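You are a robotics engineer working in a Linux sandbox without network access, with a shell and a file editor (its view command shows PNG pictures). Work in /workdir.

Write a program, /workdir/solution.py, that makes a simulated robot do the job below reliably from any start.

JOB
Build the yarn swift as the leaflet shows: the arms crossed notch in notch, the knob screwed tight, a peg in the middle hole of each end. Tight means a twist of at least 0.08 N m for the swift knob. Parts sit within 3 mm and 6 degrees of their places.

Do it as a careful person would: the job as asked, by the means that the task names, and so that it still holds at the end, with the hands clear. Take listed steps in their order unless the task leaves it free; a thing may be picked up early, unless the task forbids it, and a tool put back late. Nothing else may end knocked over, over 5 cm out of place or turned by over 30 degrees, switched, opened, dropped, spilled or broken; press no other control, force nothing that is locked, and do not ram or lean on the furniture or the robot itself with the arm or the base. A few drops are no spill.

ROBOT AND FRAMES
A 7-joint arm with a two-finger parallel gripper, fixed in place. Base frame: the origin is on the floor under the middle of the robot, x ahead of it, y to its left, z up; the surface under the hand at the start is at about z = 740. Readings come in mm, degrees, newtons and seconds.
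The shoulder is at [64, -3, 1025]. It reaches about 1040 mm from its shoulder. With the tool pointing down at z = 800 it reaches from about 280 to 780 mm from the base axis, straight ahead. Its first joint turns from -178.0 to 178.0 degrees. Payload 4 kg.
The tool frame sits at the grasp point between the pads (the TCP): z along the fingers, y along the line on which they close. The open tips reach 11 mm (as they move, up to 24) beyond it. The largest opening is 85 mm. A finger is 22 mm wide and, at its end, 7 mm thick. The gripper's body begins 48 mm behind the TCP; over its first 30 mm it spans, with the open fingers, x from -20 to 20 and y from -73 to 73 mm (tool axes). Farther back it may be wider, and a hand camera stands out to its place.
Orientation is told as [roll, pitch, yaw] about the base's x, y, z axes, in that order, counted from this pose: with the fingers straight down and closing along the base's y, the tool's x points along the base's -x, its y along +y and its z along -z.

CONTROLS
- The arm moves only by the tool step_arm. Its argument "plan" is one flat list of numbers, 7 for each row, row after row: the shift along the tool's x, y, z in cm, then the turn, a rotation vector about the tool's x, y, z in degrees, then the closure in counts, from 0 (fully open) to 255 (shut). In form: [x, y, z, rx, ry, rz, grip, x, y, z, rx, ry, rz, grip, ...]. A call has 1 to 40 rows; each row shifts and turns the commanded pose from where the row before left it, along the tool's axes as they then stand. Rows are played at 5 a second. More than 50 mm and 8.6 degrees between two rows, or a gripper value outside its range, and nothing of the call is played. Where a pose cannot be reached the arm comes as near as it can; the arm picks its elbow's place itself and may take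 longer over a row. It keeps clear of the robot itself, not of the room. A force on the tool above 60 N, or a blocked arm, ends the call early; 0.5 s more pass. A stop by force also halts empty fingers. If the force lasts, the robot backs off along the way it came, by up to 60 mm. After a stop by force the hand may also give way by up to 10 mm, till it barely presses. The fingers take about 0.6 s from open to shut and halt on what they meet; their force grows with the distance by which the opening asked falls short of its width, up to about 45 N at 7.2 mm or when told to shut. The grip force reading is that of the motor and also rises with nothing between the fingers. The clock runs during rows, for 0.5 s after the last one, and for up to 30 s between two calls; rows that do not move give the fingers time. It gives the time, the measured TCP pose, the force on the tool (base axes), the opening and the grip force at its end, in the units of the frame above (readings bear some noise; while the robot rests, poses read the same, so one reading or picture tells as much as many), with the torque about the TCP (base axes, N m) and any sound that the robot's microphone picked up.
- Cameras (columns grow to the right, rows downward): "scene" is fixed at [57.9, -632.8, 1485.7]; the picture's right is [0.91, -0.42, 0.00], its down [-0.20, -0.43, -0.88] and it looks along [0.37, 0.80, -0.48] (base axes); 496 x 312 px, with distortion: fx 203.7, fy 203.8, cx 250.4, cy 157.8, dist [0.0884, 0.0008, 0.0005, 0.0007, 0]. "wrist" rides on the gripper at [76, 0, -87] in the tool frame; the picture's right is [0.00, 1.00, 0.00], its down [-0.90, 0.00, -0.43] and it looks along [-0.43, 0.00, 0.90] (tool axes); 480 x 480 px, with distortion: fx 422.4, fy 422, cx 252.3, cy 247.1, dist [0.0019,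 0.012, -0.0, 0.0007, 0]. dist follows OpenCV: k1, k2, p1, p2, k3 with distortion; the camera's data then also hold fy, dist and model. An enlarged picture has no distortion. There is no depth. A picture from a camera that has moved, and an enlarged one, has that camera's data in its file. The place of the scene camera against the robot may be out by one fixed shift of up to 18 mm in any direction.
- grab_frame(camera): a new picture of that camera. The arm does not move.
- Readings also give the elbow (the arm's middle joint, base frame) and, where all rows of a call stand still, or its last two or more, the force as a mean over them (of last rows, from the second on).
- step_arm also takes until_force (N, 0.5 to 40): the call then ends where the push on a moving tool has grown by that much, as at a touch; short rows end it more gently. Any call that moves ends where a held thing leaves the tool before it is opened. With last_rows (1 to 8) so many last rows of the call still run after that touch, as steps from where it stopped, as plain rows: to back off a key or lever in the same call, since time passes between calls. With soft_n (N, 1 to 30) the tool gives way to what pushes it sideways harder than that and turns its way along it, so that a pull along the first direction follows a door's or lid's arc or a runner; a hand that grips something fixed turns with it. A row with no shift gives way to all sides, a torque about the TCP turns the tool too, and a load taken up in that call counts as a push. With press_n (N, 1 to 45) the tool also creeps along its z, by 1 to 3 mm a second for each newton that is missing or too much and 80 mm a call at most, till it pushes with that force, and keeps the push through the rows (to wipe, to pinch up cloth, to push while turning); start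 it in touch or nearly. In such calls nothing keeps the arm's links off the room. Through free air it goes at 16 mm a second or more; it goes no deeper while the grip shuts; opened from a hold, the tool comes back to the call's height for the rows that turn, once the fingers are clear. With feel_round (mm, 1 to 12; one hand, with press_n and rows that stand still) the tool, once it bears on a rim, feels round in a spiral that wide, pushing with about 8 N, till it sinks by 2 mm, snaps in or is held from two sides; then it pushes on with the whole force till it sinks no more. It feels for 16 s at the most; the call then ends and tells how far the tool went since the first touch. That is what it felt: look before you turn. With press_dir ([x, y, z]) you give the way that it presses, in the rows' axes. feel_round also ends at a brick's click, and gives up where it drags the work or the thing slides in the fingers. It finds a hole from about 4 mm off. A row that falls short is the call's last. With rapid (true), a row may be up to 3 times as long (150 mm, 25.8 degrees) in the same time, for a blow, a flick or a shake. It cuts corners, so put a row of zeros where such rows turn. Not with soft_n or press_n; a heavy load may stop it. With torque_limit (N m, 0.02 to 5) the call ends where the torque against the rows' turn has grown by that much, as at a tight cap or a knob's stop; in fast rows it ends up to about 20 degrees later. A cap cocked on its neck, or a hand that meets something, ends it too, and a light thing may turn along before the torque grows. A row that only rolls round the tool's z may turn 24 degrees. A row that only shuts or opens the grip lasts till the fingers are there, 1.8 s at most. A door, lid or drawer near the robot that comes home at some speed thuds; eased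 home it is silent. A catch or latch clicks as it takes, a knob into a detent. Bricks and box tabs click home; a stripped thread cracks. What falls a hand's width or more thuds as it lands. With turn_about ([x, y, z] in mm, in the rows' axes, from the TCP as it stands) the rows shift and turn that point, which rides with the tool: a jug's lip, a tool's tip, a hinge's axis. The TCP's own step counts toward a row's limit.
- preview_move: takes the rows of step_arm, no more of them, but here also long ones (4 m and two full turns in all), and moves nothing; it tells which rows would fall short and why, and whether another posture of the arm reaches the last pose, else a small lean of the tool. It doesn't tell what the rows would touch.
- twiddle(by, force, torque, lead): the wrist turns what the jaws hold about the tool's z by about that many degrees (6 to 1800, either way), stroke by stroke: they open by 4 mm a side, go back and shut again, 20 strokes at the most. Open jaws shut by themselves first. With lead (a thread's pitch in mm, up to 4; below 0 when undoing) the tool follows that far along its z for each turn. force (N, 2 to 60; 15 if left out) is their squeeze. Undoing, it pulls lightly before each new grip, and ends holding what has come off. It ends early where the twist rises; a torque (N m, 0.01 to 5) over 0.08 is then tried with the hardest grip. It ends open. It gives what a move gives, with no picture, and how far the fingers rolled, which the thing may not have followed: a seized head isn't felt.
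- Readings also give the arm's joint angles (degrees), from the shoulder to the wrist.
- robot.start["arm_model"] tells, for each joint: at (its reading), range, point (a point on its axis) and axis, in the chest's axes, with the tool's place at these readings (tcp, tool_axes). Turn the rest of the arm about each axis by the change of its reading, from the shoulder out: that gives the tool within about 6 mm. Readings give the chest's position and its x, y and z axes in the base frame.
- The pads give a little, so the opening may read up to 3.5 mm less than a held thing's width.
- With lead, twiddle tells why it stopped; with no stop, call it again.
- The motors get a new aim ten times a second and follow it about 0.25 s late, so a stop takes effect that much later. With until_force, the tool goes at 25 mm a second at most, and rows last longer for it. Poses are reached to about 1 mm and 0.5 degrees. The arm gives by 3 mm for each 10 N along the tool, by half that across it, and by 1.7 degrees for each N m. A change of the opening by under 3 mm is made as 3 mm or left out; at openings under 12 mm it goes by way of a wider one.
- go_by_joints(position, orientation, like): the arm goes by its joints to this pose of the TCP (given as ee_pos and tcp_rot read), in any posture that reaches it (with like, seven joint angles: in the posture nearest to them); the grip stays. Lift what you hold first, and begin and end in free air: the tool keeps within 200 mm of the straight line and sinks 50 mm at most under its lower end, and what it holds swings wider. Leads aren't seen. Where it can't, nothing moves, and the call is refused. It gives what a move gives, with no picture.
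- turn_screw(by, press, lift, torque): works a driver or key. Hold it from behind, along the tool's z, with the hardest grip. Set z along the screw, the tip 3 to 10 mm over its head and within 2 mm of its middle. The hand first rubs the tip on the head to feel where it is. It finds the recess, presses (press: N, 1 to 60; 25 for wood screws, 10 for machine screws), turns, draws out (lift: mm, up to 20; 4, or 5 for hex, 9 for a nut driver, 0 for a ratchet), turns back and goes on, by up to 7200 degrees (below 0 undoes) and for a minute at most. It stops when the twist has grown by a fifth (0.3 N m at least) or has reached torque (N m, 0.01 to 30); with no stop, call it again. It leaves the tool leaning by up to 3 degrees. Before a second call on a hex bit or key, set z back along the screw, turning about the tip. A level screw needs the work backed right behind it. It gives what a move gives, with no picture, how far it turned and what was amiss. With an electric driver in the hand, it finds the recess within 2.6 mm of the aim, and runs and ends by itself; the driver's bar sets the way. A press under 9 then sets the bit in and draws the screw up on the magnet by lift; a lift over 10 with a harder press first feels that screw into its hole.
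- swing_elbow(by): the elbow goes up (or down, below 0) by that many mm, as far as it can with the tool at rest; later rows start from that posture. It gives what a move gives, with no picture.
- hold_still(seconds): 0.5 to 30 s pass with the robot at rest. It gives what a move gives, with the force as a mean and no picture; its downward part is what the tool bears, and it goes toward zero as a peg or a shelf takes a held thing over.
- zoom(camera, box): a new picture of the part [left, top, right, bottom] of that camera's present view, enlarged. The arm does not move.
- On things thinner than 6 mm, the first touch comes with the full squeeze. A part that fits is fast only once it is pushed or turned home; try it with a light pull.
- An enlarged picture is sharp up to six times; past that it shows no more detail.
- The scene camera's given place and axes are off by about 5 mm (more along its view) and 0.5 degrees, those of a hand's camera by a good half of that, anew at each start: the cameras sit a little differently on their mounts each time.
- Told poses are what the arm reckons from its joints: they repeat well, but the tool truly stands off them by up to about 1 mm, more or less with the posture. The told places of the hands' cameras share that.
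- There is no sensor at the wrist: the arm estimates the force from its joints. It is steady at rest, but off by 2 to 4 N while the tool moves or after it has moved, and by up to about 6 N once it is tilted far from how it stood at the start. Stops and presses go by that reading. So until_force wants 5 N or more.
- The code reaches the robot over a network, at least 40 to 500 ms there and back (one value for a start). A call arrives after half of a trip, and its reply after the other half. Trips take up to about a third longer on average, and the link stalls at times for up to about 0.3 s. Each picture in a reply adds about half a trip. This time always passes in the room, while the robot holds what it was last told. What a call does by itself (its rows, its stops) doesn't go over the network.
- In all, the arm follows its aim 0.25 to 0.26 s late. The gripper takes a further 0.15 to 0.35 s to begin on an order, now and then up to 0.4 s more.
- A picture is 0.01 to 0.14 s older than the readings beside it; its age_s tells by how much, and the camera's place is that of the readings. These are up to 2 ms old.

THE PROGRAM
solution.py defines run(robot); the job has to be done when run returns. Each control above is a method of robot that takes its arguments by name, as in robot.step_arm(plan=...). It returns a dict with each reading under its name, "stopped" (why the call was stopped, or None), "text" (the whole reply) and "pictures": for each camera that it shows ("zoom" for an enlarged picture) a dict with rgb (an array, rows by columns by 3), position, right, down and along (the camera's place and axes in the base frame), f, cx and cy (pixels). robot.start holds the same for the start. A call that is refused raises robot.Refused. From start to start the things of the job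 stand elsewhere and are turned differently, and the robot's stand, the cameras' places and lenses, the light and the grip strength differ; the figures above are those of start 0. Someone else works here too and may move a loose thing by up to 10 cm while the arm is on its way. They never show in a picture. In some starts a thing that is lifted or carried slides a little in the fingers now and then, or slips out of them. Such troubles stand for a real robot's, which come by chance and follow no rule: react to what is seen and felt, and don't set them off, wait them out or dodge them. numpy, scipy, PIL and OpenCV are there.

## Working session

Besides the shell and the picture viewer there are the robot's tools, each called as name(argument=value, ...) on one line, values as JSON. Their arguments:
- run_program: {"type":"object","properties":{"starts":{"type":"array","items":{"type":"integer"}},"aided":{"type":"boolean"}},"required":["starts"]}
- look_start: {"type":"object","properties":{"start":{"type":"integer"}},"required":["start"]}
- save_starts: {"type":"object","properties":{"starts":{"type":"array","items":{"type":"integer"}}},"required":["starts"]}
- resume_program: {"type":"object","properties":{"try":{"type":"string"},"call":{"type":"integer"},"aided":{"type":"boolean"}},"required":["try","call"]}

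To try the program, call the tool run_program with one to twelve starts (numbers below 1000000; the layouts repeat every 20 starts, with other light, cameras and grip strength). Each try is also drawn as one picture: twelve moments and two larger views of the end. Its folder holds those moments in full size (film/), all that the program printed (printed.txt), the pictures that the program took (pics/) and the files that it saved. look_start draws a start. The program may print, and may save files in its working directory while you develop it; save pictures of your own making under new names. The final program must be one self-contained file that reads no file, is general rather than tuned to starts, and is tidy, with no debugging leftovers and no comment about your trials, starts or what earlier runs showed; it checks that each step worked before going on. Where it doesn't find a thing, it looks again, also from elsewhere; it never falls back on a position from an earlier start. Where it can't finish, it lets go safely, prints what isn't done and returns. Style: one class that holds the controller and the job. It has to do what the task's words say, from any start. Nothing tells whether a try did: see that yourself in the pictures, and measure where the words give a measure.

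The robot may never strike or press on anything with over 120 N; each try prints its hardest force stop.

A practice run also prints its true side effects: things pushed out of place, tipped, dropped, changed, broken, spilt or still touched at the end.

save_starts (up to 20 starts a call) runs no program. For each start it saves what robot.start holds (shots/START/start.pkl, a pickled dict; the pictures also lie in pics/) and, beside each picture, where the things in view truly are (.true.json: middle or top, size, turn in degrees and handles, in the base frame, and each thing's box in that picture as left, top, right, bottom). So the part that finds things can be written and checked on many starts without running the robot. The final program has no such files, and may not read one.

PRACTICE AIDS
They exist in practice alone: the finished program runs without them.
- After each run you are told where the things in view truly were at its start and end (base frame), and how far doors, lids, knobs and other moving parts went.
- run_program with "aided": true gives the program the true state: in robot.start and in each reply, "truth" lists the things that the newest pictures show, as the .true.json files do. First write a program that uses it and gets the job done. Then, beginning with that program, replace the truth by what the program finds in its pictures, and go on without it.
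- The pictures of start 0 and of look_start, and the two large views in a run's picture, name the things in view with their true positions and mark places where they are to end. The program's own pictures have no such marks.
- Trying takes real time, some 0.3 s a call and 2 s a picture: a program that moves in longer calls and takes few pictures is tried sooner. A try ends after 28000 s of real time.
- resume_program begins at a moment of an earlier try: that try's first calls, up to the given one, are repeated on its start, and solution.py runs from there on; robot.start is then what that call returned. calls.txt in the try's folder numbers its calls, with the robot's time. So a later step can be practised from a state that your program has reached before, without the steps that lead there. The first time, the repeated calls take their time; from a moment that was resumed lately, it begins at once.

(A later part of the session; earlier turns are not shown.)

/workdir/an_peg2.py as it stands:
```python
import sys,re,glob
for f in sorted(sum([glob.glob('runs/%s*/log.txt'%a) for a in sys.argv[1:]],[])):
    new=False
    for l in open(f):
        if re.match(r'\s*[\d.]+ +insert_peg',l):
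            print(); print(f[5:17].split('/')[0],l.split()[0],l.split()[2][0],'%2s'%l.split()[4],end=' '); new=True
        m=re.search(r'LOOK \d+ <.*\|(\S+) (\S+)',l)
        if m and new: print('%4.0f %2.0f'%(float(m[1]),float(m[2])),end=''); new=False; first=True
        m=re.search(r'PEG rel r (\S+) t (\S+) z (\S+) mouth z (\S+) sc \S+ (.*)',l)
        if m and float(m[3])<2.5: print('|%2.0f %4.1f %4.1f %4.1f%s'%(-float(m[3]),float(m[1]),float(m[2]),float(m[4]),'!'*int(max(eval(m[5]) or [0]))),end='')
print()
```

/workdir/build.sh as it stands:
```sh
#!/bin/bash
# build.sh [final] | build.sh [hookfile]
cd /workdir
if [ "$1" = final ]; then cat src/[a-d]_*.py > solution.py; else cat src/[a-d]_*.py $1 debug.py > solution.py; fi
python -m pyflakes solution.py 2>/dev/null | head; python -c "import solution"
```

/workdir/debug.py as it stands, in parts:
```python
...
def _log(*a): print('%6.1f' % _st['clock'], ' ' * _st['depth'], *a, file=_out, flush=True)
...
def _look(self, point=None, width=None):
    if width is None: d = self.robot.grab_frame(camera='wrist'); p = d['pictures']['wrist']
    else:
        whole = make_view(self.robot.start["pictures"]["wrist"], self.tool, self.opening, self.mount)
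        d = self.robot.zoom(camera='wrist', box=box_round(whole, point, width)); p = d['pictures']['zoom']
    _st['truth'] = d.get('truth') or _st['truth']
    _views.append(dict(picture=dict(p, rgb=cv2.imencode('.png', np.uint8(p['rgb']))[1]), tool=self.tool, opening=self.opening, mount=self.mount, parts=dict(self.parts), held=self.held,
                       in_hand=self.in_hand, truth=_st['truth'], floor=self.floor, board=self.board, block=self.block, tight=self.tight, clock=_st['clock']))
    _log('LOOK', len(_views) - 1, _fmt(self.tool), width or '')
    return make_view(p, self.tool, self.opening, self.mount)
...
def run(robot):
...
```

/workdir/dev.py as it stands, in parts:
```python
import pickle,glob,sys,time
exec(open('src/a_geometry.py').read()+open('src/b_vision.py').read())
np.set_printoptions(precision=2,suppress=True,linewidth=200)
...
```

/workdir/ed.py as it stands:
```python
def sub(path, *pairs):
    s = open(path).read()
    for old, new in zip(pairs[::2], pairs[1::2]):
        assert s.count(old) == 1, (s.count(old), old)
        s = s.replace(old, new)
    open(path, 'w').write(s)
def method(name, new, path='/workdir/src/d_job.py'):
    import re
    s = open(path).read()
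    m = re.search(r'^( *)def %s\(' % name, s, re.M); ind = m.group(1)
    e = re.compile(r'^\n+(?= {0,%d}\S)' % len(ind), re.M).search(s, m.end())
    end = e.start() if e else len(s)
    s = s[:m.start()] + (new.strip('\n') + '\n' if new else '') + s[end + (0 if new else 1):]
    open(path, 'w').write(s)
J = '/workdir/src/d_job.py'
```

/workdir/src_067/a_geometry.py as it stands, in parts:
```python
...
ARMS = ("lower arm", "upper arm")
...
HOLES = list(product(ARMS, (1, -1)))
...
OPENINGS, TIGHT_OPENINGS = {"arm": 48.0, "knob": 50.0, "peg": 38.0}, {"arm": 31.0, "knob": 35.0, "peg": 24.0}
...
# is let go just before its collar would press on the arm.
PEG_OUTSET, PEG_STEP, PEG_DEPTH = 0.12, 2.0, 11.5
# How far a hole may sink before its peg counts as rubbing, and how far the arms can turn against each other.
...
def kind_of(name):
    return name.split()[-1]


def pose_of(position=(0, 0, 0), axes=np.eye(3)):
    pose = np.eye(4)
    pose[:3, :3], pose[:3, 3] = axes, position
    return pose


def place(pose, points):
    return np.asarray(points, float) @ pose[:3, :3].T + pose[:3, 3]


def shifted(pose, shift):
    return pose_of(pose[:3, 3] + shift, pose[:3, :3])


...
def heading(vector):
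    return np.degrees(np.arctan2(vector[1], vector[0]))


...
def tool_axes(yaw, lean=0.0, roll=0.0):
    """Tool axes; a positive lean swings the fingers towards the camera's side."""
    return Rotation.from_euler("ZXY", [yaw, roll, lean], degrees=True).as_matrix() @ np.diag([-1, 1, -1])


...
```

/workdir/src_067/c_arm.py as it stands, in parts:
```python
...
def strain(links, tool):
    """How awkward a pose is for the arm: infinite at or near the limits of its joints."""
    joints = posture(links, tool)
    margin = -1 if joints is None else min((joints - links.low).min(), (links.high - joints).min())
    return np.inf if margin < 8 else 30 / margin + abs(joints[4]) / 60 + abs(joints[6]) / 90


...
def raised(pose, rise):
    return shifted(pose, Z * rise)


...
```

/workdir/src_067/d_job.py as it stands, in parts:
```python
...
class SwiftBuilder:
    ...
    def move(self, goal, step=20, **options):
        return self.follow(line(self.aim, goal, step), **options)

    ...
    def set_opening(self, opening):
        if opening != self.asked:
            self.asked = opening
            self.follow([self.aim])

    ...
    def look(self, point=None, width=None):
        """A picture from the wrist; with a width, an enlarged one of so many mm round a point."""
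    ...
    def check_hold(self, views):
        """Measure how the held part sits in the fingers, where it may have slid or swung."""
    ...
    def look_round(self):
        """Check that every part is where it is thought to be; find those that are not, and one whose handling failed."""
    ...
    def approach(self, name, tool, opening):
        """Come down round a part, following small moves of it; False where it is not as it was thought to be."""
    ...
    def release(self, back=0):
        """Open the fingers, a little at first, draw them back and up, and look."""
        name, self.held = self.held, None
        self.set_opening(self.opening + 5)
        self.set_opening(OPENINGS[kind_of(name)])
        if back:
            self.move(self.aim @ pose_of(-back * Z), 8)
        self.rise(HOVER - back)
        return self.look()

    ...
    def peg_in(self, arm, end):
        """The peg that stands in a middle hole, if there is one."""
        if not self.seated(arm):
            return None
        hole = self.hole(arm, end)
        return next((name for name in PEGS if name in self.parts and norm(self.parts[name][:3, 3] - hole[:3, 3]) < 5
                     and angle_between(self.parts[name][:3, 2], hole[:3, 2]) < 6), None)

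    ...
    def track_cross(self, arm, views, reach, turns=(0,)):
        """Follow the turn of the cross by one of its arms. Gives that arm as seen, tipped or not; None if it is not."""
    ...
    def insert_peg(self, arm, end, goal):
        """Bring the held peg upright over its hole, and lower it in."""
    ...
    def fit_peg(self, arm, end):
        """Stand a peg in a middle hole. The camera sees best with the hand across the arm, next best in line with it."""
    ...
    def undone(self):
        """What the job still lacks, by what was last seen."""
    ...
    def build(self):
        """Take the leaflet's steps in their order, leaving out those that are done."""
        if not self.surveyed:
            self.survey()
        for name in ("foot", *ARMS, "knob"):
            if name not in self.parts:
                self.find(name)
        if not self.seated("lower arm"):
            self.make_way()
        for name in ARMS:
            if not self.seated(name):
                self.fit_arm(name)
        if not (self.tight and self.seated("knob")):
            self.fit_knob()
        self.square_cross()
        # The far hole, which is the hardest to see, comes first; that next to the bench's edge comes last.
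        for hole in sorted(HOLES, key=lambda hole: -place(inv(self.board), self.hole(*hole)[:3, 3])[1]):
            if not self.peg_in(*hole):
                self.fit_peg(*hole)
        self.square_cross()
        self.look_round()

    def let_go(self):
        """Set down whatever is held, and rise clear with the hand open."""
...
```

```bash
cd /workdir; sed -n '/def others/,/def check_hold/p;/def glance/,/def calibrate_camera/p' src/d_job.py
```

```text
    def others(self, name):
        return [(kind_of(other), pose) for other, pose in self.parts.items() if other != name]

    def look(self, point=None, width=None):
        """A picture from the wrist; with a width, an enlarged one of so many mm round a point."""
        if width is None:
            picture = self.robot.grab_frame(camera="wrist")["pictures"]["wrist"]
        else:
            whole = make_view(self.robot.start["pictures"]["wrist"], self.tool, self.opening, self.mount)
            picture = self.robot.zoom(camera="wrist", box=box_round(whole, point, width))["pictures"]["zoom"]
        return make_view(picture, self.tool, self.opening, self.mount)

    def viewpoint(self, target, span, aside=0, lean=25):
        """A pose that has a point in the middle of the picture, as near to the wish as the arm and the room allow."""
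        outward = heading(self.links.shoulder - target)
        changes = product((0, 25, -25, 50, -50, 80, -80, 120, -120), (0, 12, -12, 24, -25, 36), (0, 60, 120))
        for more_aside, more_lean, farther in sorted(changes, key=lambda change: np.abs(change) @ (1, 2, 1)):
            axes = tool_axes(outward + aside + more_aside, lean + more_lean)
            sight = axes @ self.mount[:3, 2]
            tool = pose_of(target - (span + farther) * sight - axes @ self.mount[:3, 3], axes)
            if np.isfinite(strain(self.links, tool)) and (np.array(self.room(tool, self.opening)) > (25, 50)).all():
                return tool
        return None

    def looks(self, *wishes, width=None):
        """Pictures from those of the wished viewpoints that can be reached."""
        for target, *wish in wishes:
            tool = self.viewpoint(target, *wish)
            if tool is None:
                continue
            try:
                self.travel(tool)
            except RuntimeError:
                self.unwind()
            else:
                yield self.look(target, width)

    def refit(self, name, views, spread, reach, guesses=()):
        """Correct a part's pose from pictures, trying other guesses too; False where they do not show it."""
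        found = max((fit(views, kind_of(name), guess, spread, reach, self.others(name))
                     for guess in (self.parts[name], *guesses)), key=lambda found: found.score * (found.amount > 12))
        if found.score > GOOD_FIT and found.amount > 12:
            self.parts[name] = found.pose
            return True
        return False

    def still_there(self, name, view):
        """Follow small moves of a part that rests on something, and make sure which way an arm's notch looks."""
        flipped = lookalikes("arm", self.parts[name], 180)[1:] if name in ARMS else ()
        return self.refit(name, [view], (3, 3, 0.3, 0.2, 0.2, 2 if name in ARMS else 0.01), 4, flipped)

    def check_hold(self, views):
    def glance(self, picture):
        """Where to look first: the places within reach where the scene camera shows the foot's colour, then below."""
        view = make_view(picture, self.tool, self.opening, told_mount(picture, self.tool))
        points = find_blobs(view, "foot", self.floor, 65, 0.08) + [self.tool[:3, 3] * FLAT + Z * self.floor]
        return [point for point in points[:-1] if 300 < norm((point - self.links.shoulder) * FLAT) < 800] + points[-1:]

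    def guesses(self, kind, view, point, turns, height=0):
        """Poses, in these turns and at a height over the ground, of a part whose middle shows at a point."""
        sight = (point - view.camera[:3, 3]) / (point[2] - view.camera[2, 3])
        poses = [resting(kind, axes, point * FLAT + Z * (self.ground(point) + height)) for axes in turns]
        return [shifted(pose, sight * FLAT * (place(pose, MIDDLES[kind])[2] - point[2])) for pose in poses]

    def sightings(self, name, view):
        """For each thing in a picture that may be this part, the poses that it may have."""
        kind, others = kind_of(name), self.others(name)
        if kind == "foot":
            return [[pose_of(point * FLAT + Z * self.floor + shift) for shift in (*ring(6) * 28, *ring(3) * 8)]
                    for point in find_blobs(view, kind, self.floor + 10, 65, 0.08)]
        if kind == "knob":
            turns = [np.eye(3), turn(X * 180)] + [turn(Z * angle) @ turn(Y * 90) for angle in range(0, 360, 45)]
            lying = [self.guesses(kind, view, point, turns)
                     for point in find_blobs(view, kind, self.floor + 15, 15, 0.15, others)]
            return lying + ([[raised(self.seat(name), rise) for rise in (0, 6, 12)]] if self.cross() else [])
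        if kind == "peg":
            turns = [turn(Z * way) @ turn(Y * tilt) for way, tilt in product((0, 180), (90, 65, 115))]
            lying = [self.guesses(kind, view, middle, turn(Z * angle) @ turns)
                     + self.guesses(kind, view, middle, turn(Z * angle) @ turns[::3], WASHER_TOP + ARM_HEIGHT)
                     for middle, angle in find_bars(view, kind, self.floor + 9, PEG_LENGTH - 10, 16, 0.08, others)]
            heads = find_heads([view], *field_of(view, self.floor + PEG_LENGTH))
            holes = [[self.hole(arm, end)] for arm, end in HOLES if self.seated(arm)]
            return lying + [[pose_of(head - Z * PEG_LENGTH)] for head in heads] + holes
        turns = [turn(X * roll) for roll in (0, 180, 90, 35, -35)]
        lying = [[pose for along in (0, 25, -25, 50, -50, 75, -75)
                  for pose in self.guesses(kind, view, middle + along * direction(angle), turn(Z * angle) @ turns)]
                 for middle, angle in find_bars(view, kind, self.floor + 15, ARM_LENGTH, ARM_WIDTH, 0.08, others)]
        return lying + ([spun(self.seat("lower arm"), Z, 6)[:30]] if self.surveyed and "foot" in self.parts else [])

    def vacant(self, name, pose):
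        """Whether a part may be in this pose: before the leaflet, and not where one of its kind is known to be."""
        kind = kind_of(name)
        middle = place(pose, MIDDLES[kind])
        if self.calibrated and place(inv(self.board), middle)[1] > LEAFLET_DISTANCE:
            return False
        return all(norm(middle - place(other, MIDDLES[kind])) > 12 or kind == "arm" and abs(pose[:3, 0] @ other[:3, 0]) < 0.9
                   for other_kind, other in self.others(name) if other_kind == kind)

    def unrest(self, name, pose):
        """How far a part in this pose would hang in the air or lie sunk in the bench."""
        points = place(pose, SURFACES[kind_of(name)])
        ground = self.ground(points)
        gaps = [(points[:, 2] - ground).min()] + [gap_of(*other, kind_of(name), pose) for other in self.others(name)]
        return max(min(gaps), (np.minimum(ground, self.floor) - points[:, 2]).max())

    def rough_fits(self, name, views, guesses):
        """Fits from each guess, the best first. More outline counts for more; in two views a part must rest on something."""
        kind = kind_of(name)
        spread = (15, 15, 3, 1, 1, 0.01) if kind == "foot" else (15, 15, 6, 8, 8, 12)
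        fits = [fit(views, kind, guess, spread, 14 if kind != "knob" else 8, self.others(name)) for guess in guesses]
        fits = [found for found in fits if found.amount > 20 and self.vacant(name, found.pose)]
        for found in fits:
            found.score += 0.06 * np.log(found.amount / max(other.amount for other in fits))
            if len(views) > 1:
                found.score -= np.clip(0.03 * (self.unrest(name, found.pose) - 2), 0, 0.2)
        return sorted(fits, key=lambda found: -found.score)

    def lay(self, name, views):
        """Take a part that nearly lies level on the ground as lying exactly so, where the pictures agree."""
        kind, pose = kind_of(name), self.parts[name]
        self.parts[name] = levelled(kind, pose, self.ground(place(pose, MIDDLES[kind])))
        near = (gap_between(self.parts[name], pose) < ((8, 12) if kind == "knob" else (3, 2))).all()
        if not (near and self.refit(name, views, (3, 3, 0.05, 0.05, 0.05, 2), 3)):
            self.parts[name] = pose

    def confirm(self, name, guesses):
        """Look closely, from two sides once the camera is calibrated, and take the guess that fits best."""
        kind = kind_of(name)
        middle = place(guesses[0], MIDDLES[kind])
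        far = norm((middle - self.links.shoulder) * FLAT) > 0.65 * self.links.lengths[:2].sum()
        wishes = [(middle, 320, 0, 25), (middle, 320, 30, 50) if far else (middle, 320, 60, 0)]
        views = list(self.looks(*wishes[:1 + self.calibrated], width={"knob": 110, "peg": 170}.get(kind)))
        fits = self.rough_fits(name, views, guesses)
        if fits:
            fits += self.rough_fits(name, views, lookalikes(kind, fits[0].pose, 30))
        best = max(fits, key=lambda found: found.score, default=None)
        if best is None or best.score < GOOD_FIT:
            return False
        self.parts[name] = best.pose
        self.lay(name, views)
        return True

    def sweep(self, near=None):
        """Pictures of the whole bench, beginning near a point: from above, then from the side."""
        if self.board is None:
            ahead = heading(self.hints[0] - self.links.shoulder)
            targets = self.hints + [self.links.shoulder * FLAT + 560 * direction(ahead + aside) + Z * self.floor
                                    for aside in (25, -25, 50, -50)]
        else:
            targets = list(place(self.board, [(x, y, 0) for y in (-70, 90) for x in (0, 170, -170, 330, -330)]))
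        if near is not None:
            targets = [near * FLAT + Z * self.floor] + sorted(targets, key=lambda target: norm(target - near))
        for span, aside, lean in ((460, 0, 25), (340, 80, 5)):
            yield from self.looks(*[(target, span, aside, lean) for target in targets])

    def find(self, name, near=None):
        """Find a part near a point or where it last was, or else anywhere on the bench."""
        kind, last = kind_of(name), self.parts.pop(name, None)
        likely, tried = [], []
        if last is not None:
            near = place(last, MIDDLES[kind])
            likely = [[last], [levelled(kind, pose, self.ground(near)) for pose in lookalikes(kind, last)]]
        for view in self.sweep(near):
            groups = [self.rough_fits(name, [view], guesses) for guesses in self.sightings(name, view) + likely]
            for fits in sorted(filter(None, groups), key=lambda fits: -fits[0].score):
                spot, score = place(fits[0].pose, MIDDLES[kind]) * FLAT, fits[0].score
                if score > max([FAIR_FIT] + [old + 0.05 for other, old in tried if norm(other - spot) < 40]):
                    if self.confirm(name, [found.pose for found in fits[:10]]):
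                        return
                    tried.append((spot, score))
        raise LookupError(f"the {name} is nowhere to be seen")

    def seek(self, name):
        """Find a part that is not needed just now."""
        try:
            self.find(name)
        except LookupError as trouble:
            print(f"Going on, though {trouble}.")

    def sort_arms(self):
        """The arms are alike: the lower one is that whose notch looks up, else the topmost, else the foremost."""
        def rank(pose):
            _, behind, height = place(inv(self.board), pose[:3, 3])
            return round(tilt_of(pose) / 90), behind - 30 * height

        if set(ARMS) <= self.parts.keys():
            self.parts.update(zip(ARMS, sorted((self.parts[name] for name in ARMS), key=rank)))

    def find_pegs(self):
        """Find the pegs that stand in their block, and the board's direction from their pattern."""
        for view in self.sweep(place(self.board, X * BOARD_EDGES[0, 0] * 0.8)):
            for centre in find_blobs(view, "peg", self.floor + BLOCK_HEIGHT, 60, 0.1, self.others(None)):
                top = centre * FLAT + Z * (self.floor + 1 + PEG_LENGTH)
                views = list(self.looks((top, 190, 0, 25), (top, 190, 70, 15)))
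                fits = [fit(views, "peg", pose_of(head - Z * PEG_LENGTH), (3, 3, 0.3, 0.1, 0.1, 0.01), 3)
                        for head in find_heads(views, top, 200)] if views else []
                fits = sorted((found for found in fits if found.score > GOOD_FIT), key=lambda found: -found.score)
                if len(fits) >= 3:
                    self.parts.update(zip(PEGS, [found.pose for found in fits]))
                    places = [found.pose[:3, 3] for found in fits[:4]]
                    errors = [wrap(4 * (heading(b - a) - heading(self.board[:3, 0]))) / 4
                              for a, b in combinations(places, 2) if np.abs(norm(b - a) - PEG_SPACINGS).min() < 3]
                    self.board = nudged(self.board, np.r_[0, 0, 0, Z * np.median(errors or [0])])
                    local = place(inv(self.board), places)[:, :2]
                    self.block = (local.min(axis=0) + local.max(axis=0)) / 2
                    return
        raise LookupError("the pegs are nowhere to be seen")

    def calibrate_camera(self):
```

```bash
cd /workdir; cat > /tmp/e.py <<'E'
from ed import *
sub('src/a_geometry.py', 'PEG_OUTSET, PEG_STEP, PEG_DEPTH = 0.12, 2.0, 11.5', 'PEG_OUTSET, PEG_STEP, PEG_DEPTH = 0.12, 2.0, 13.5')
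sub(J, '''        # The far hole, which is the hardest to see, comes first; that next to the bench's edge comes last.
        for hole in sorted(HOLES, key=lambda hole: -place(inv(self.board), self.hole(*hole)[:3, 3])[1]):
            if not self.peg_in(*hole):
                self.fit_peg(*hole)
''', '''        # The upper arm barely balances a single peg, so it gets both of its own first, beginning at its far end.
        for arm in reversed(ARMS):
            for end in sorted((1, -1), key=lambda end: -place(inv(self.board), self.hole(arm, end)[:3, 3])[1]):
                if not self.peg_in(arm, end):
                    self.fit_peg(arm, end)
''', '''        """Open the fingers, a little at first, draw them back and up, and look."""
        name, self.held = self.held, None
        self.set_opening(self.opening + 5)
        self.set_opening(OPENINGS[kind_of(name)])
''', '''        """Ease the squeeze, open the fingers little by little, draw them back and up, and look."""
        name, self.held = self.held, None
        for opening in (self.opening - 1.5, self.opening + 2.5, OPENINGS[kind_of(name)]):
            self.set_opening(opening)
''')
sub('debug.py', "_views.append(dict(picture=dict(p, rgb=cv2.imencode('.png', np.uint8(p['rgb']))[1]),", "_views.append(dict(picture=dict(p, rgb=None if _st.get('bare') else cv2.imencode('.png', np.uint8(p['rgb']))[1]),")
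E
PYTHONPATH=. python /tmp/e.py
cat > h_loop.py <<'E'

LIMIT = 1e9
def TT(b):
    T = _st['truth']
    A = [t for t in T if t['name'] == 'swift arm']; P = [t for t in T if t['name'] == 'swift peg']
    return ' '.join('%d/%d' % (t['yaw'], min(t['tilt'], 180 - t['tilt'])) for t in A) + '|' + ' '.join('%d/%d' % (t['centre'][2] - 845, t['tilt']) for t in P)
def down(): return sum(t['name'] == 'swift peg' and t['tilt'] > 20 for t in _st['truth'])
def HOOK(b):
    b.run(); _log('RES job', b.undone(), TT(b))
    for k in range(CYCLES):
        if b.undone(): break
        arm, end = 'lower arm', (1, -1)[k // 4 % 2]
        name, stage = b.peg_in(arm, end), 'pull'; _st['bare'] = True
        try:
            b.parts[name] = b.hole(arm, end); h = heading(b.parts[arm][:3, 0])
            tools = [pose_of(b.parts[name][:3, 3] + Z * 72, tool_axes(h + y, 15)) for y in (90, -90)]
            tool = min(tools, key=lambda t: strain(b.links, t))
            if not b.approach(name, tool, 38): raise RuntimeError('approach')
            b.set_opening(0); b.held, b.in_hand = name, inv(b.tool) @ b.parts[name]; g = b.tool.copy(); goal = b.parts[name]
            for z in range(2, 19, 2): b.move(raised(g, z), gain=0)
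            b.move(raised(g, 34), 5); b.move(shifted(raised(g, 50), (20, -20, 0))); b.check_hold([b.look()]); s0 = TT(b)
            if down(): raise RuntimeError('flung')
            stage = 'lower'; b.insert_peg(arm, end, goal); s1 = TT(b)
            if down(): raise RuntimeError('flung')
            stage = 'release'; view = b.release()
            if down() or b.heard_fall: raise RuntimeError('flung')
            b.track_cross(arm, [view], 5); b.parts[name], b.handled = b.hole(arm, end), None
            _log('RES ok', k, s0, '>', s1, '>', TT(b))
        except (RuntimeError, b.robot.Refused) as e:
            _log('RES EVENT', k, stage, e, TT(b)); _st['bare'] = False; t0 = _st['clock']
            try: b.let_go(); b.look_round()
            except Exception as e: _log('RES   round', repr(e))
            b.run(); _log('RES recovered in %.0f' % (_st['clock'] - t0), b.undone(), TT(b))
    return True
CYCLES = 24
E
./build.sh h_loop.py
```

```text
(no output)
```

run_program(starts=[101,102,103,104], aided=true)

```text
start 101: the program ran to its end; ended at 2327 s after 1552 calls; force stops 0; side effects: none; picture: runs/069_start101/film.png
truly, at the start (base frame, mm): swift arm middle [395.0, 197.0, 758.0], turned -45.0 degrees; swift arm middle [435.0, 238.0, 758.0], turned -45.0 degrees; swift peg middle [296.0, 445.0, 802.0], turned -45.0 degrees; swift peg middle [254.0, 487.0, 802.0], turned -45.0 degrees; swift peg middle [346.0, 494.0, 802.0], turned -45.0 degrees; swift peg middle [303.0, 537.0, 802.0], turned -45.0 degrees; swift knob middle [620.0, 90.0, 762.0], turned 150.0 degrees; swift foot middle [515.0, 318.0, 785.0], turned -45.0 degrees; yarn swift project board middle [491.0, 293.0, 752.0], turned -45.0 degrees
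truly, at the end (base frame, mm): swift arm middle [516.0, 318.0, 798.0], turned 47.0 degrees; swift arm middle [516.0, 318.0, 798.0], turned -44.0 degrees; swift peg middle [566.0, 316.0, 791.0], turned -105.0 degrees; swift peg middle [619.0, 428.0, 845.0], turned -167.0 degrees; swift peg middle [414.0, 209.0, 845.0], turned 59.0 degrees; swift peg middle [526.0, 553.0, 748.0], turned 36.0 degrees; swift knob middle [516.0, 318.0, 822.0], turned -157.0 degrees; swift foot middle [516.0, 318.0, 785.0], turned -45.0 degrees; yarn swift project board middle [491.0, 293.0, 752.0], turned -45.0 degrees; yarn swift leaflet middle [714.0, 533.0, 873.0], turned -43.0 degrees
The swift is built.
Trying again, as the hand did not arrive: out of reach.
Giving up, as the fourth peg is out of the hand's reach.
Not done: no peg stands in 2 of the middle holes.

start 102: the program ran to its end; ended at 1039 s after 481 calls; force stops 0; side effects: none; picture: runs/069_start102/film.png
truly, at the start (base frame, mm): swift arm middle [395.0, 268.0, 758.0], turned -45.0 degrees; swift arm middle [436.0, 308.0, 758.0], turned -45.0 degrees; swift peg middle [296.0, 515.0, 802.0], turned -45.0 degrees; swift peg middle [254.0, 558.0, 802.0], turned -45.0 degrees; swift peg middle [346.0, 565.0, 802.0], turned -45.0 degrees; swift peg middle [303.0, 607.0, 802.0], turned -45.0 degrees; swift knob middle [693.0, 290.0, 762.0], turned 170.0 degrees; yarn swift project board middle [491.0, 363.0, 752.0], turned -45.0 degrees; swift foot middle [515.0, 388.0, 785.0], turned -45.0 degrees
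truly, at the end (base frame, mm): swift arm middle [516.0, 388.0, 798.0], turned -47.0 degrees; swift arm middle [516.0, 388.0, 798.0], turned 45.0 degrees; swift peg middle [622.0, 495.0, 845.0], turned -80.0 degrees; swift peg middle [413.0, 497.0, 845.0], turned -75.0 degrees; swift peg middle [606.0, 560.0, 748.0], turned -131.0 degrees; swift peg middle [410.0, 282.0, 845.0], turned 14.0 degrees; swift knob middle [516.0, 388.0, 822.0], turned -133.0 degrees; swift foot middle [516.0, 388.0, 785.0], turned -45.0 degrees; yarn swift project board middle [491.0, 363.0, 752.0], turned -45.0 degrees
Trying again, as the lower arm slipped out of the fingers.
Trying again, as the upper arm is not where it was.
Giving up, as the third peg is out of the hand's reach.
Not done: no peg stands in 1 of the middle holes.

start 103: the program ran to its end; ended at 2494 s after 1964 calls; force stops 0; side effects: none; picture: runs/069_start103/film.png
truly, at the start (base frame, mm): swift arm middle [395.0, 339.0, 758.0], turned -45.0 degrees; swift arm middle [435.0, 379.0, 758.0], turned -45.0 degrees; swift peg middle [296.0, 586.0, 802.0], turned -45.0 degrees; swift peg middle [254.0, 629.0, 802.0], turned -45.0 degrees; swift peg middle [346.0, 636.0, 802.0], turned -45.0 degrees; swift peg middle [303.0, 678.0, 802.0], turned -45.0 degrees; swift knob middle [633.0, 314.0, 762.0], turned -101.0 degrees; swift foot middle [515.0, 459.0, 785.0], turned -45.0 degrees; yarn swift project board middle [491.0, 434.0, 752.0], turned -45.0 degrees
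truly, at the end (base frame, mm): swift arm middle [515.0, 460.0, 798.0], turned -42.0 degrees; swift arm middle [515.0, 460.0, 798.0], turned 46.0 degrees; swift peg middle [412.0, 351.0, 845.0], turned 17.0 degrees; swift peg middle [403.0, 559.0, 845.0], turned -79.0 degrees; swift peg middle [619.0, 569.0, 845.0], turned -58.0 degrees; swift peg middle [628.0, 360.0, 845.0], turned -79.0 degrees; swift knob middle [515.0, 459.0, 822.0], turned -55.0 degrees; swift foot middle [515.0, 459.0, 785.0], turned -45.0 degrees; yarn swift project board middle [491.0, 434.0, 752.0], turned -45.0 degrees; yarn swift leaflet middle [739.0, 654.0, 873.0], turned -44.0 degrees; yellow rainbow t-shirt middle [985.0, 209.0, 773.0], its own corners (two of the hem, then the upper outer ends) [[941.0, 160.0, 741.0], [982.0, 199.0, 741.0], [1074.0, 159.0, 741.0], [889.0, 223.0, 746.0]], the middle of its top edge [1048.0, 263.0, 742.0], 20% lying open
Trying again, as the third peg cannot be brought to its place.
The swift is built.

start 104: the program ran to its end; ended at 3027 s after 2410 calls; force stops 0; side effects: none; picture: runs/069_start104/film.png
truly, at the start (base frame, mm): swift arm middle [431.0, 162.0, 758.0], turned -45.0 degrees; swift arm middle [471.0, 202.0, 758.0], turned -45.0 degrees; swift peg middle [331.0, 410.0, 802.0], turned -45.0 degrees; swift peg middle [289.0, 452.0, 802.0], turned -45.0 degrees; swift peg middle [381.0, 459.0, 802.0], turned -45.0 degrees; swift peg middle [339.0, 501.0, 802.0], turned -45.0 degrees; swift knob middle [737.0, 205.0, 762.0], turned -4.0 degrees; swift foot middle [551.0, 282.0, 785.0], turned -45.0 degrees; yarn swift project board middle [526.0, 258.0, 752.0], turned -45.0 degrees; yarn swift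 leaflet middle [758.0, 526.0, 873.0], turned -41.0 degrees
truly, at the end (base frame, mm): swift arm middle [551.0, 283.0, 798.0], turned -42.0 degrees; swift arm middle [551.0, 283.0, 798.0], turned 46.0 degrees; swift peg middle [447.0, 175.0, 845.0], turned 151.0 degrees; swift peg middle [656.0, 391.0, 845.0], turned -1.0 degrees; swift peg middle [663.0, 183.0, 845.0], turned -155.0 degrees; swift peg middle [440.0, 383.0, 845.0], turned -34.0 degrees; swift knob middle [551.0, 283.0, 822.0], turned 42.0 degrees; swift foot middle [551.0, 283.0, 785.0], turned -45.0 degrees; yarn swift project board middle [526.0, 258.0, 752.0], turned -45.0 degrees; yarn swift leaflet middle [758.0, 526.0, 873.0], turned -41.0 degrees; yellow rainbow t-shirt middle [1020.0, 32.0, 773.0], its own corners (two of the hem, then the upper outer ends) [[976.0, -16.0, 741.0], [1017.0, 22.0, 741.0], [1110.0, -17.0, 741.0], [925.0, 47.0, 746.0]], the middle of its top edge [1083.0, 87.0, 742.0], 20% lying open
Trying again, as the upper arm does not sit on the stud.
The swift is built.
The swift is built.
```

```bash
cd /workdir; for s in 101 102 103 104; do echo "== $s ok: $(grep -c 'RES ok' runs/069_start$s/log.txt)"; grep "RES [^o]\|!!\|STOP.*thud" runs/069_start$s/log.txt | cut -c1-150; done; python an_fling.py 069; python an_peg2.py 069_start102 | cut -c1-220
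```

```text
== 101 ok: 7
1154.5  RES job [] 45/0 -45/0|0/0 0/0 0/0 0/0
1646.3  RES EVENT 7 lower flung 47/0 -44/0|-54/137 -88/90 -88/90 1/0
1926.6    !! grasp RuntimeError('the hand did not arrive: out of reach') 
2309.7    !! uncover LookupError("the fourth peg is out of the hand's reach") Traceback (most recent call last):
2326.8  RES recovered in 681 ['no peg stands in 2 of the middle holes'] 47/0 -44/0|-54/136 0/0 0/0 -97/90
== 102 ok: 0
 186.0  !! fit_arm RuntimeError('the lower arm slipped out of the fingers') 
 728.0     !! sight_hole RuntimeError('the upper arm is not where it was') 
1031.9    !! uncover LookupError("the third peg is out of the hand's reach") Traceback (most recent call last):
1039.3  RES job ['no peg stands in 1 of the middle holes'] -47/0 45/0|0/0 0/0 -97/90 0/0
== 103 ok: 24
 515.2  !! fit_peg RuntimeError('the third peg cannot be brought to its place') 
 850.0  RES job [] -42/0 46/0|0/0 0/0 0/0 0/0
== 104 ok: 23
 244.5  !! fit_arm RuntimeError('the upper arm does not sit on the stud') 
 818.0  RES job [] -43/0 47/0|0/0 0/0 0/0 0/0
2016.4   STOP  thud [440.9, 385.2, 865.8] [-0.8, -0.2, 1.4] 
2018.0  RES EVENT 19 release flung -26/0 65/3|-7/6 -88/90 -88/90 -88/90
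2019.7    STOP  thud [440.2, 385.4, 980.4] [0.3, 0.5, -0.4] 
2788.7  RES recovered in 771 [] -42/0 46/0|0/0 0/0 0/0 0/0
069_start101 435 436 t 1570>1572 held True True z [0, 1, 0, 13] > [-53, -58, 6, 10] yaw [44.0] [47.0] dhand 3.83 mm 4.27 deg
069_start101 496 497 t 1653>1666 held True False z [-54, -88, -88, -8] > [-54, -88, -88, -97] yaw [47.0] [47.0] 
069_start102 99 100 t 723>728 held True True z [11, -43, 2, -43] > [13, -43, -97, -43] yaw [-44.0] [-49.0] dhand 3.66 mm 3.97 deg
069_start104 765 766 t 2011>2018 held True False z [0, 1, 0, 0] > [-7, -88, -88, -88] yaw [-43.0] [-26.0] 

069_start102 627.1 u -1 -133 15|-0 -0.7  0.3  0.4| 1 -0.0  0.1  0.0| 4  0.1  0.1  0.1| 6  0.0  0.1  0.6| 8  0.0  0.1  0.4|10  0.2  0.2  0.3|12  0.2  0.0  0.5|13  0.3  0.1 -0.4
069_start102 694.7 u  1  -43 15|-2 -0.3 -0.0  0.0|-0 -0.2  0.1  0.2| 2 -0.2  0.1  0.1| 2 -0.2  0.1 -1.6!
069_start102 844.8 u -1 -135 15|-2 -0.1 -0.3  0.6| 0 -0.1 -0.3  0.4| 2 -0.1 -0.3  0.9| 4  0.1 -0.3  0.3| 6  0.0 -0.3  0.6| 7  0.2  0.0 -0.1| 9  0.3 -0.1  0.1|11  0.4  0.1 -0.7|13  0.3  0.1 -0.4
069_start102 911.0 u  1  -44 15|-2  0.6  0.1  0.3|-0  0.0 -0.6  0.1| 2  0.4  0.1  0.1| 3  0.2  0.1  0.3| 6 -0.1  0.2 -0.2| 8  0.0  0.2  0.2|10 -0.1  0.2  0.1|12 -0.1  0.2  0.1|13  0.4 -0.9  0.4
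069_start102 981.3 l  1 -135 15|-0  0.3  0.1  0.3| 2  0.3  0.1  0.2| 3  0.3  0.1  0.4| 5  0.3  0.1  0.3| 7  0.3  0.2 -0.1| 9  0.3  0.2  0.2|11  0.2  0.1  0.1|14  0.3  0.1  0.4
```

```bash
cd /workdir; python an_peg2.py 069_start101 | cut -c14-220 | sed -n '2,13p'; python an_peg2.py 069_start104 | cut -c14-220 | sed -n '2,5p;23,25p'; python an_peg2.py 069_start103 | cut -c14-220 | sed -n '2,5p'
```

```text
944.5 u -1 -134 15|-2 -0.1  0.3  0.4| 0 -0.0  0.3  0.4| 1  0.2  0.5  0.0| 4  0.1  0.3  0.2| 6  0.0  0.2  0.5| 8 -0.1  0.3  0.3| 9  0.1  0.5 -0.1|11  0.1  0.0  0.3|13  0.2  0.5 -0.0
990.5 u  1  -45 14|-2 -0.1 -0.0  0.3|-0 -0.0  0.0  0.1| 1  0.5 -0.5  0.1| 3  0.3 -0.1  0.1| 5  0.4 -0.1  0.1| 7  0.4 -0.0  0.1|10  0.3 -0.0  0.2|12  0.3  0.0  0.2|14  0.4  0.1  0.1
1044.3 l -1 -135 15|-2  0.4  0.1 -0.3|-0  0.4  0.2 -0.4| 2 -0.1 -0.4 -0.5| 4 -0.2 -0.2 -0.5| 6 -0.6  1.1 -0.5| 8 -0.2  0.1 -0.5| 9 -0.4  1.3 -0.3|11 -0.1 -0.0 -0.4|13 -0.0  0.0 -0.3
1100.8 l  1 -135 15|-1  0.2 -0.1 -0.2| 2  0.2 -0.0 -0.3| 4  0.2  0.3 -0.2| 6  0.2  0.3 -0.6| 8  0.2  0.6 -0.5| 9  0.3  0.2 -0.4|11  0.3  0.3 -0.5|13  0.3  0.1 -0.5
1177.0 l  1 -135 15|-2  0.0 -0.1 -0.4|-1  0.0 -0.2 -0.4| 1  0.2  0.4 -0.5| 4  0.3  0.1 -0.5| 6  0.2  0.5 -0.4| 8  0.3  0.7 -0.4|10  0.3  0.4 -0.5|12  0.3 -0.0 -0.4|14  0.3  0.2 -0.4
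1230.7 l  1 -135 15|-2 -0.2  0.3 -0.4|-0  0.5 -0.3 -0.3| 2 -0.2  0.2 -0.4| 3 -0.2  0.5 -0.2| 5 -0.2  0.7 -0.4| 7 -0.0  0.1 -0.5| 9 -0.0  0.1 -0.2|11 -0.0  0.2 -0.3|13 -0.0  0.3 -0.3
1283.2 l  1 -135 15|-2 -0.1 -0.5 -0.5|-1  0.1 -0.4 -0.4| 1  0.2 -0.4 -0.5| 3  0.1  0.1 -0.3| 5 -0.1  0.7 -0.6| 7  0.5 -0.9 -0.5|10  0.4  0.1 -0.3|11  0.6 -1.0 -0.4|13  0.6 -0.7 -0.6
1339.8 l  1 -135 15|-1  0.7  0.6 -0.4| 1 -0.1 -0.2 -0.2| 4  0.4  0.6 -0.4| 6  0.3  0.9 -0.2| 8  0.5  0.4 -0.2| 9  0.4  0.3 -0.1|11  0.4 -0.1 -0.5|13  0.5 -0.2 -0.2
1394.0 l -1 -136 15|-1  0.0 -0.7 -0.3| 2  0.1 -0.3 -0.4| 4  0.2 -0.1 -0.3| 6  0.2 -0.2 -0.3| 8  0.2 -0.1 -0.5| 9  0.1  0.1 -0.5|12  0.2 -0.1 -0.4|13  0.1 -0.1 -0.4
1450.4 l -1 -136 15|-1  0.1  0.1 -0.4| 1  0.1  0.2 -0.3| 3  0.0 -0.0 -0.3| 5  0.0 -0.0 -0.5| 7  0.1 -0.2 -0.3| 9  0.1 -0.1 -0.4|11  0.1 -0.0 -0.4|13  0.1 -0.1 -0.4
1503.2 l -1 -135 15|-0  0.2  0.2 -0.2| 2  0.1  0.2 -0.2| 4  0.1 -0.2 -0.5| 6 -0.5 -0.5 -0.3| 8 -0.4  0.4 -0.2| 9 -0.7  1.8 -0.4|11 -0.6  2.5 -0.3|14  0.1 -0.7 -0.3
1555.2 l -1 -135 15|-2 -0.3 -0.3 -0.3|-0  0.4  0.6 -0.3| 1  0.9  0.1 -0.9| 3  0.2 -0.0 -0.5!| 5  0.3  0.4 -0.3| 7  0.2  0.5 -1.6| 5  0.3  0.2 -0.5| 7  0.3  0.4 -0.8| 7  0.2  0.5 -2.8!| 7  0.2  0.5 -1.3| 7  0
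584.8 u -1 -132 15|-2  0.4 -0.2 -0.1|-0  0.5 -0.1 -0.0| 2  0.3 -0.1  0.1| 3  0.0 -0.2 -0.0| 6 -0.2 -0.1 -0.0| 8  0.1 -0.2 -0.5| 9  0.0 -0.1 -0.1|11  0.2 -0.2 -0.3|14 -0.1 -0.1  0.1
638.2 u  1  138 15|-2  0.1 -0.3 -0.1|-1 -0.0 -0.2 -0.2| 1  0.1  0.1 -0.1| 3  0.1 -0.0 -0.2| 5  0.0 -0.0 -0.2| 7  0.1 -0.1 -0.1| 9  0.1  0.1  0.0|11  0.1 -0.1 -0.2|14  0.1  0.1 -0.2
700.1 l -1 -132 15|-1  0.2  0.0 -0.2| 1  0.2  0.1 -0.2| 4  0.2 -0.2 -0.4| 6  0.2 -0.2 -0.4| 8  0.2 -0.2 -0.4|10  0.1 -0.2 -0.4|12  0.2  0.2 -0.2|14  0.2 -0.6 -0.3
757.9 l  1 -132 15|-2  0.8 -0.1 -0.3|-0 -0.2  0.3 -0.3| 1  0.7  0.0 -0.3| 4  0.4  0.2  0.5| 6  0.4  0.4 -0.0| 8  0.4  0.8  0.1|10  0.4  0.9 -0.0|12  0.4  0.8  0.0|14  0.4  0.3 -0.3
1860.9 l  1 -133 15|-0 -0.0  0.3 -0.1| 2 -0.0  0.3 -0.2| 4 -0.0  0.2 -0.2| 6 -0.0  0.3 -0.0| 8 -0.0  0.0  0.0| 9 -0.0  0.1  0.0|11  0.0  0.4 -0.0|13  0.0  0.0 -0.1
1918.8 l  1 -133 15|-0  0.0 -0.1 -0.2| 2  0.0 -0.1 -0.1| 4  0.2  0.7 -0.2| 6  0.1  0.7 -0.3| 7  0.2  0.2 -0.2|10  0.2 -0.0 -0.1|11  0.1  0.0 -0.1|14  0.1  0.3 -0.0
1981.7 l  1 -133 15|-0  0.1  0.2 -0.2| 2  0.1  0.2 -0.3| 4  0.1  0.4 -0.0| 5  0.1  0.5 -0.4| 7  0.2 -0.1 -0.3| 9  0.2  0.1 -0.2|11  0.3  0.1 -0.1|13  0.3  0.1  0.1
591.4 u -1 -133 20|-2  0.0  0.2  0.0| 0 -0.0  0.3  0.1| 2  0.0  0.3  0.3| 4 -0.3 -0.4  0.4| 6  0.2 -0.3 -0.1| 8  0.1 -0.2  0.1| 9  0.2 -0.0 -0.1|12  0.1 -0.1  0.1|14  0.1  0.0  0.0
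652.6 u  1  -44 15|-2  0.1 -0.1  0.1|-0  0.1 -0.2  0.1| 2  0.1 -0.2  0.1| 3  0.0 -0.1  0.1| 5 -0.1 -0.1  0.2| 7  0.3  0.4  0.3|10 -0.3 -0.4  0.3|11 -0.1 -0.0  0.2|14  0.2 -0.3  0.3
717.3 l -1 -132 15|-2  0.2 -0.2 -0.3|-0  0.2 -0.2 -0.4| 2  0.2 -0.1 -0.1| 4  0.3 -0.0 -0.1| 6  0.3 -0.1 -0.2| 8  0.3 -0.1 -0.4|10  0.3 -0.0 -0.3|11  0.4 -0.1 -0.3|13  0.4 -0.2 -0.3
782.2 l  1 -132 15|-2  0.2 -0.6 -0.3|-0  0.1  0.3  0.1| 2  0.1  0.1 -0.3| 4  0.1  0.0  0.1| 5  0.1  0.1  0.1| 7  0.1  0.0 -0.2| 9 -0.1  0.0 -0.0|11 -0.0  0.1 -0.1|13 -0.1  0.1 -0.1
```

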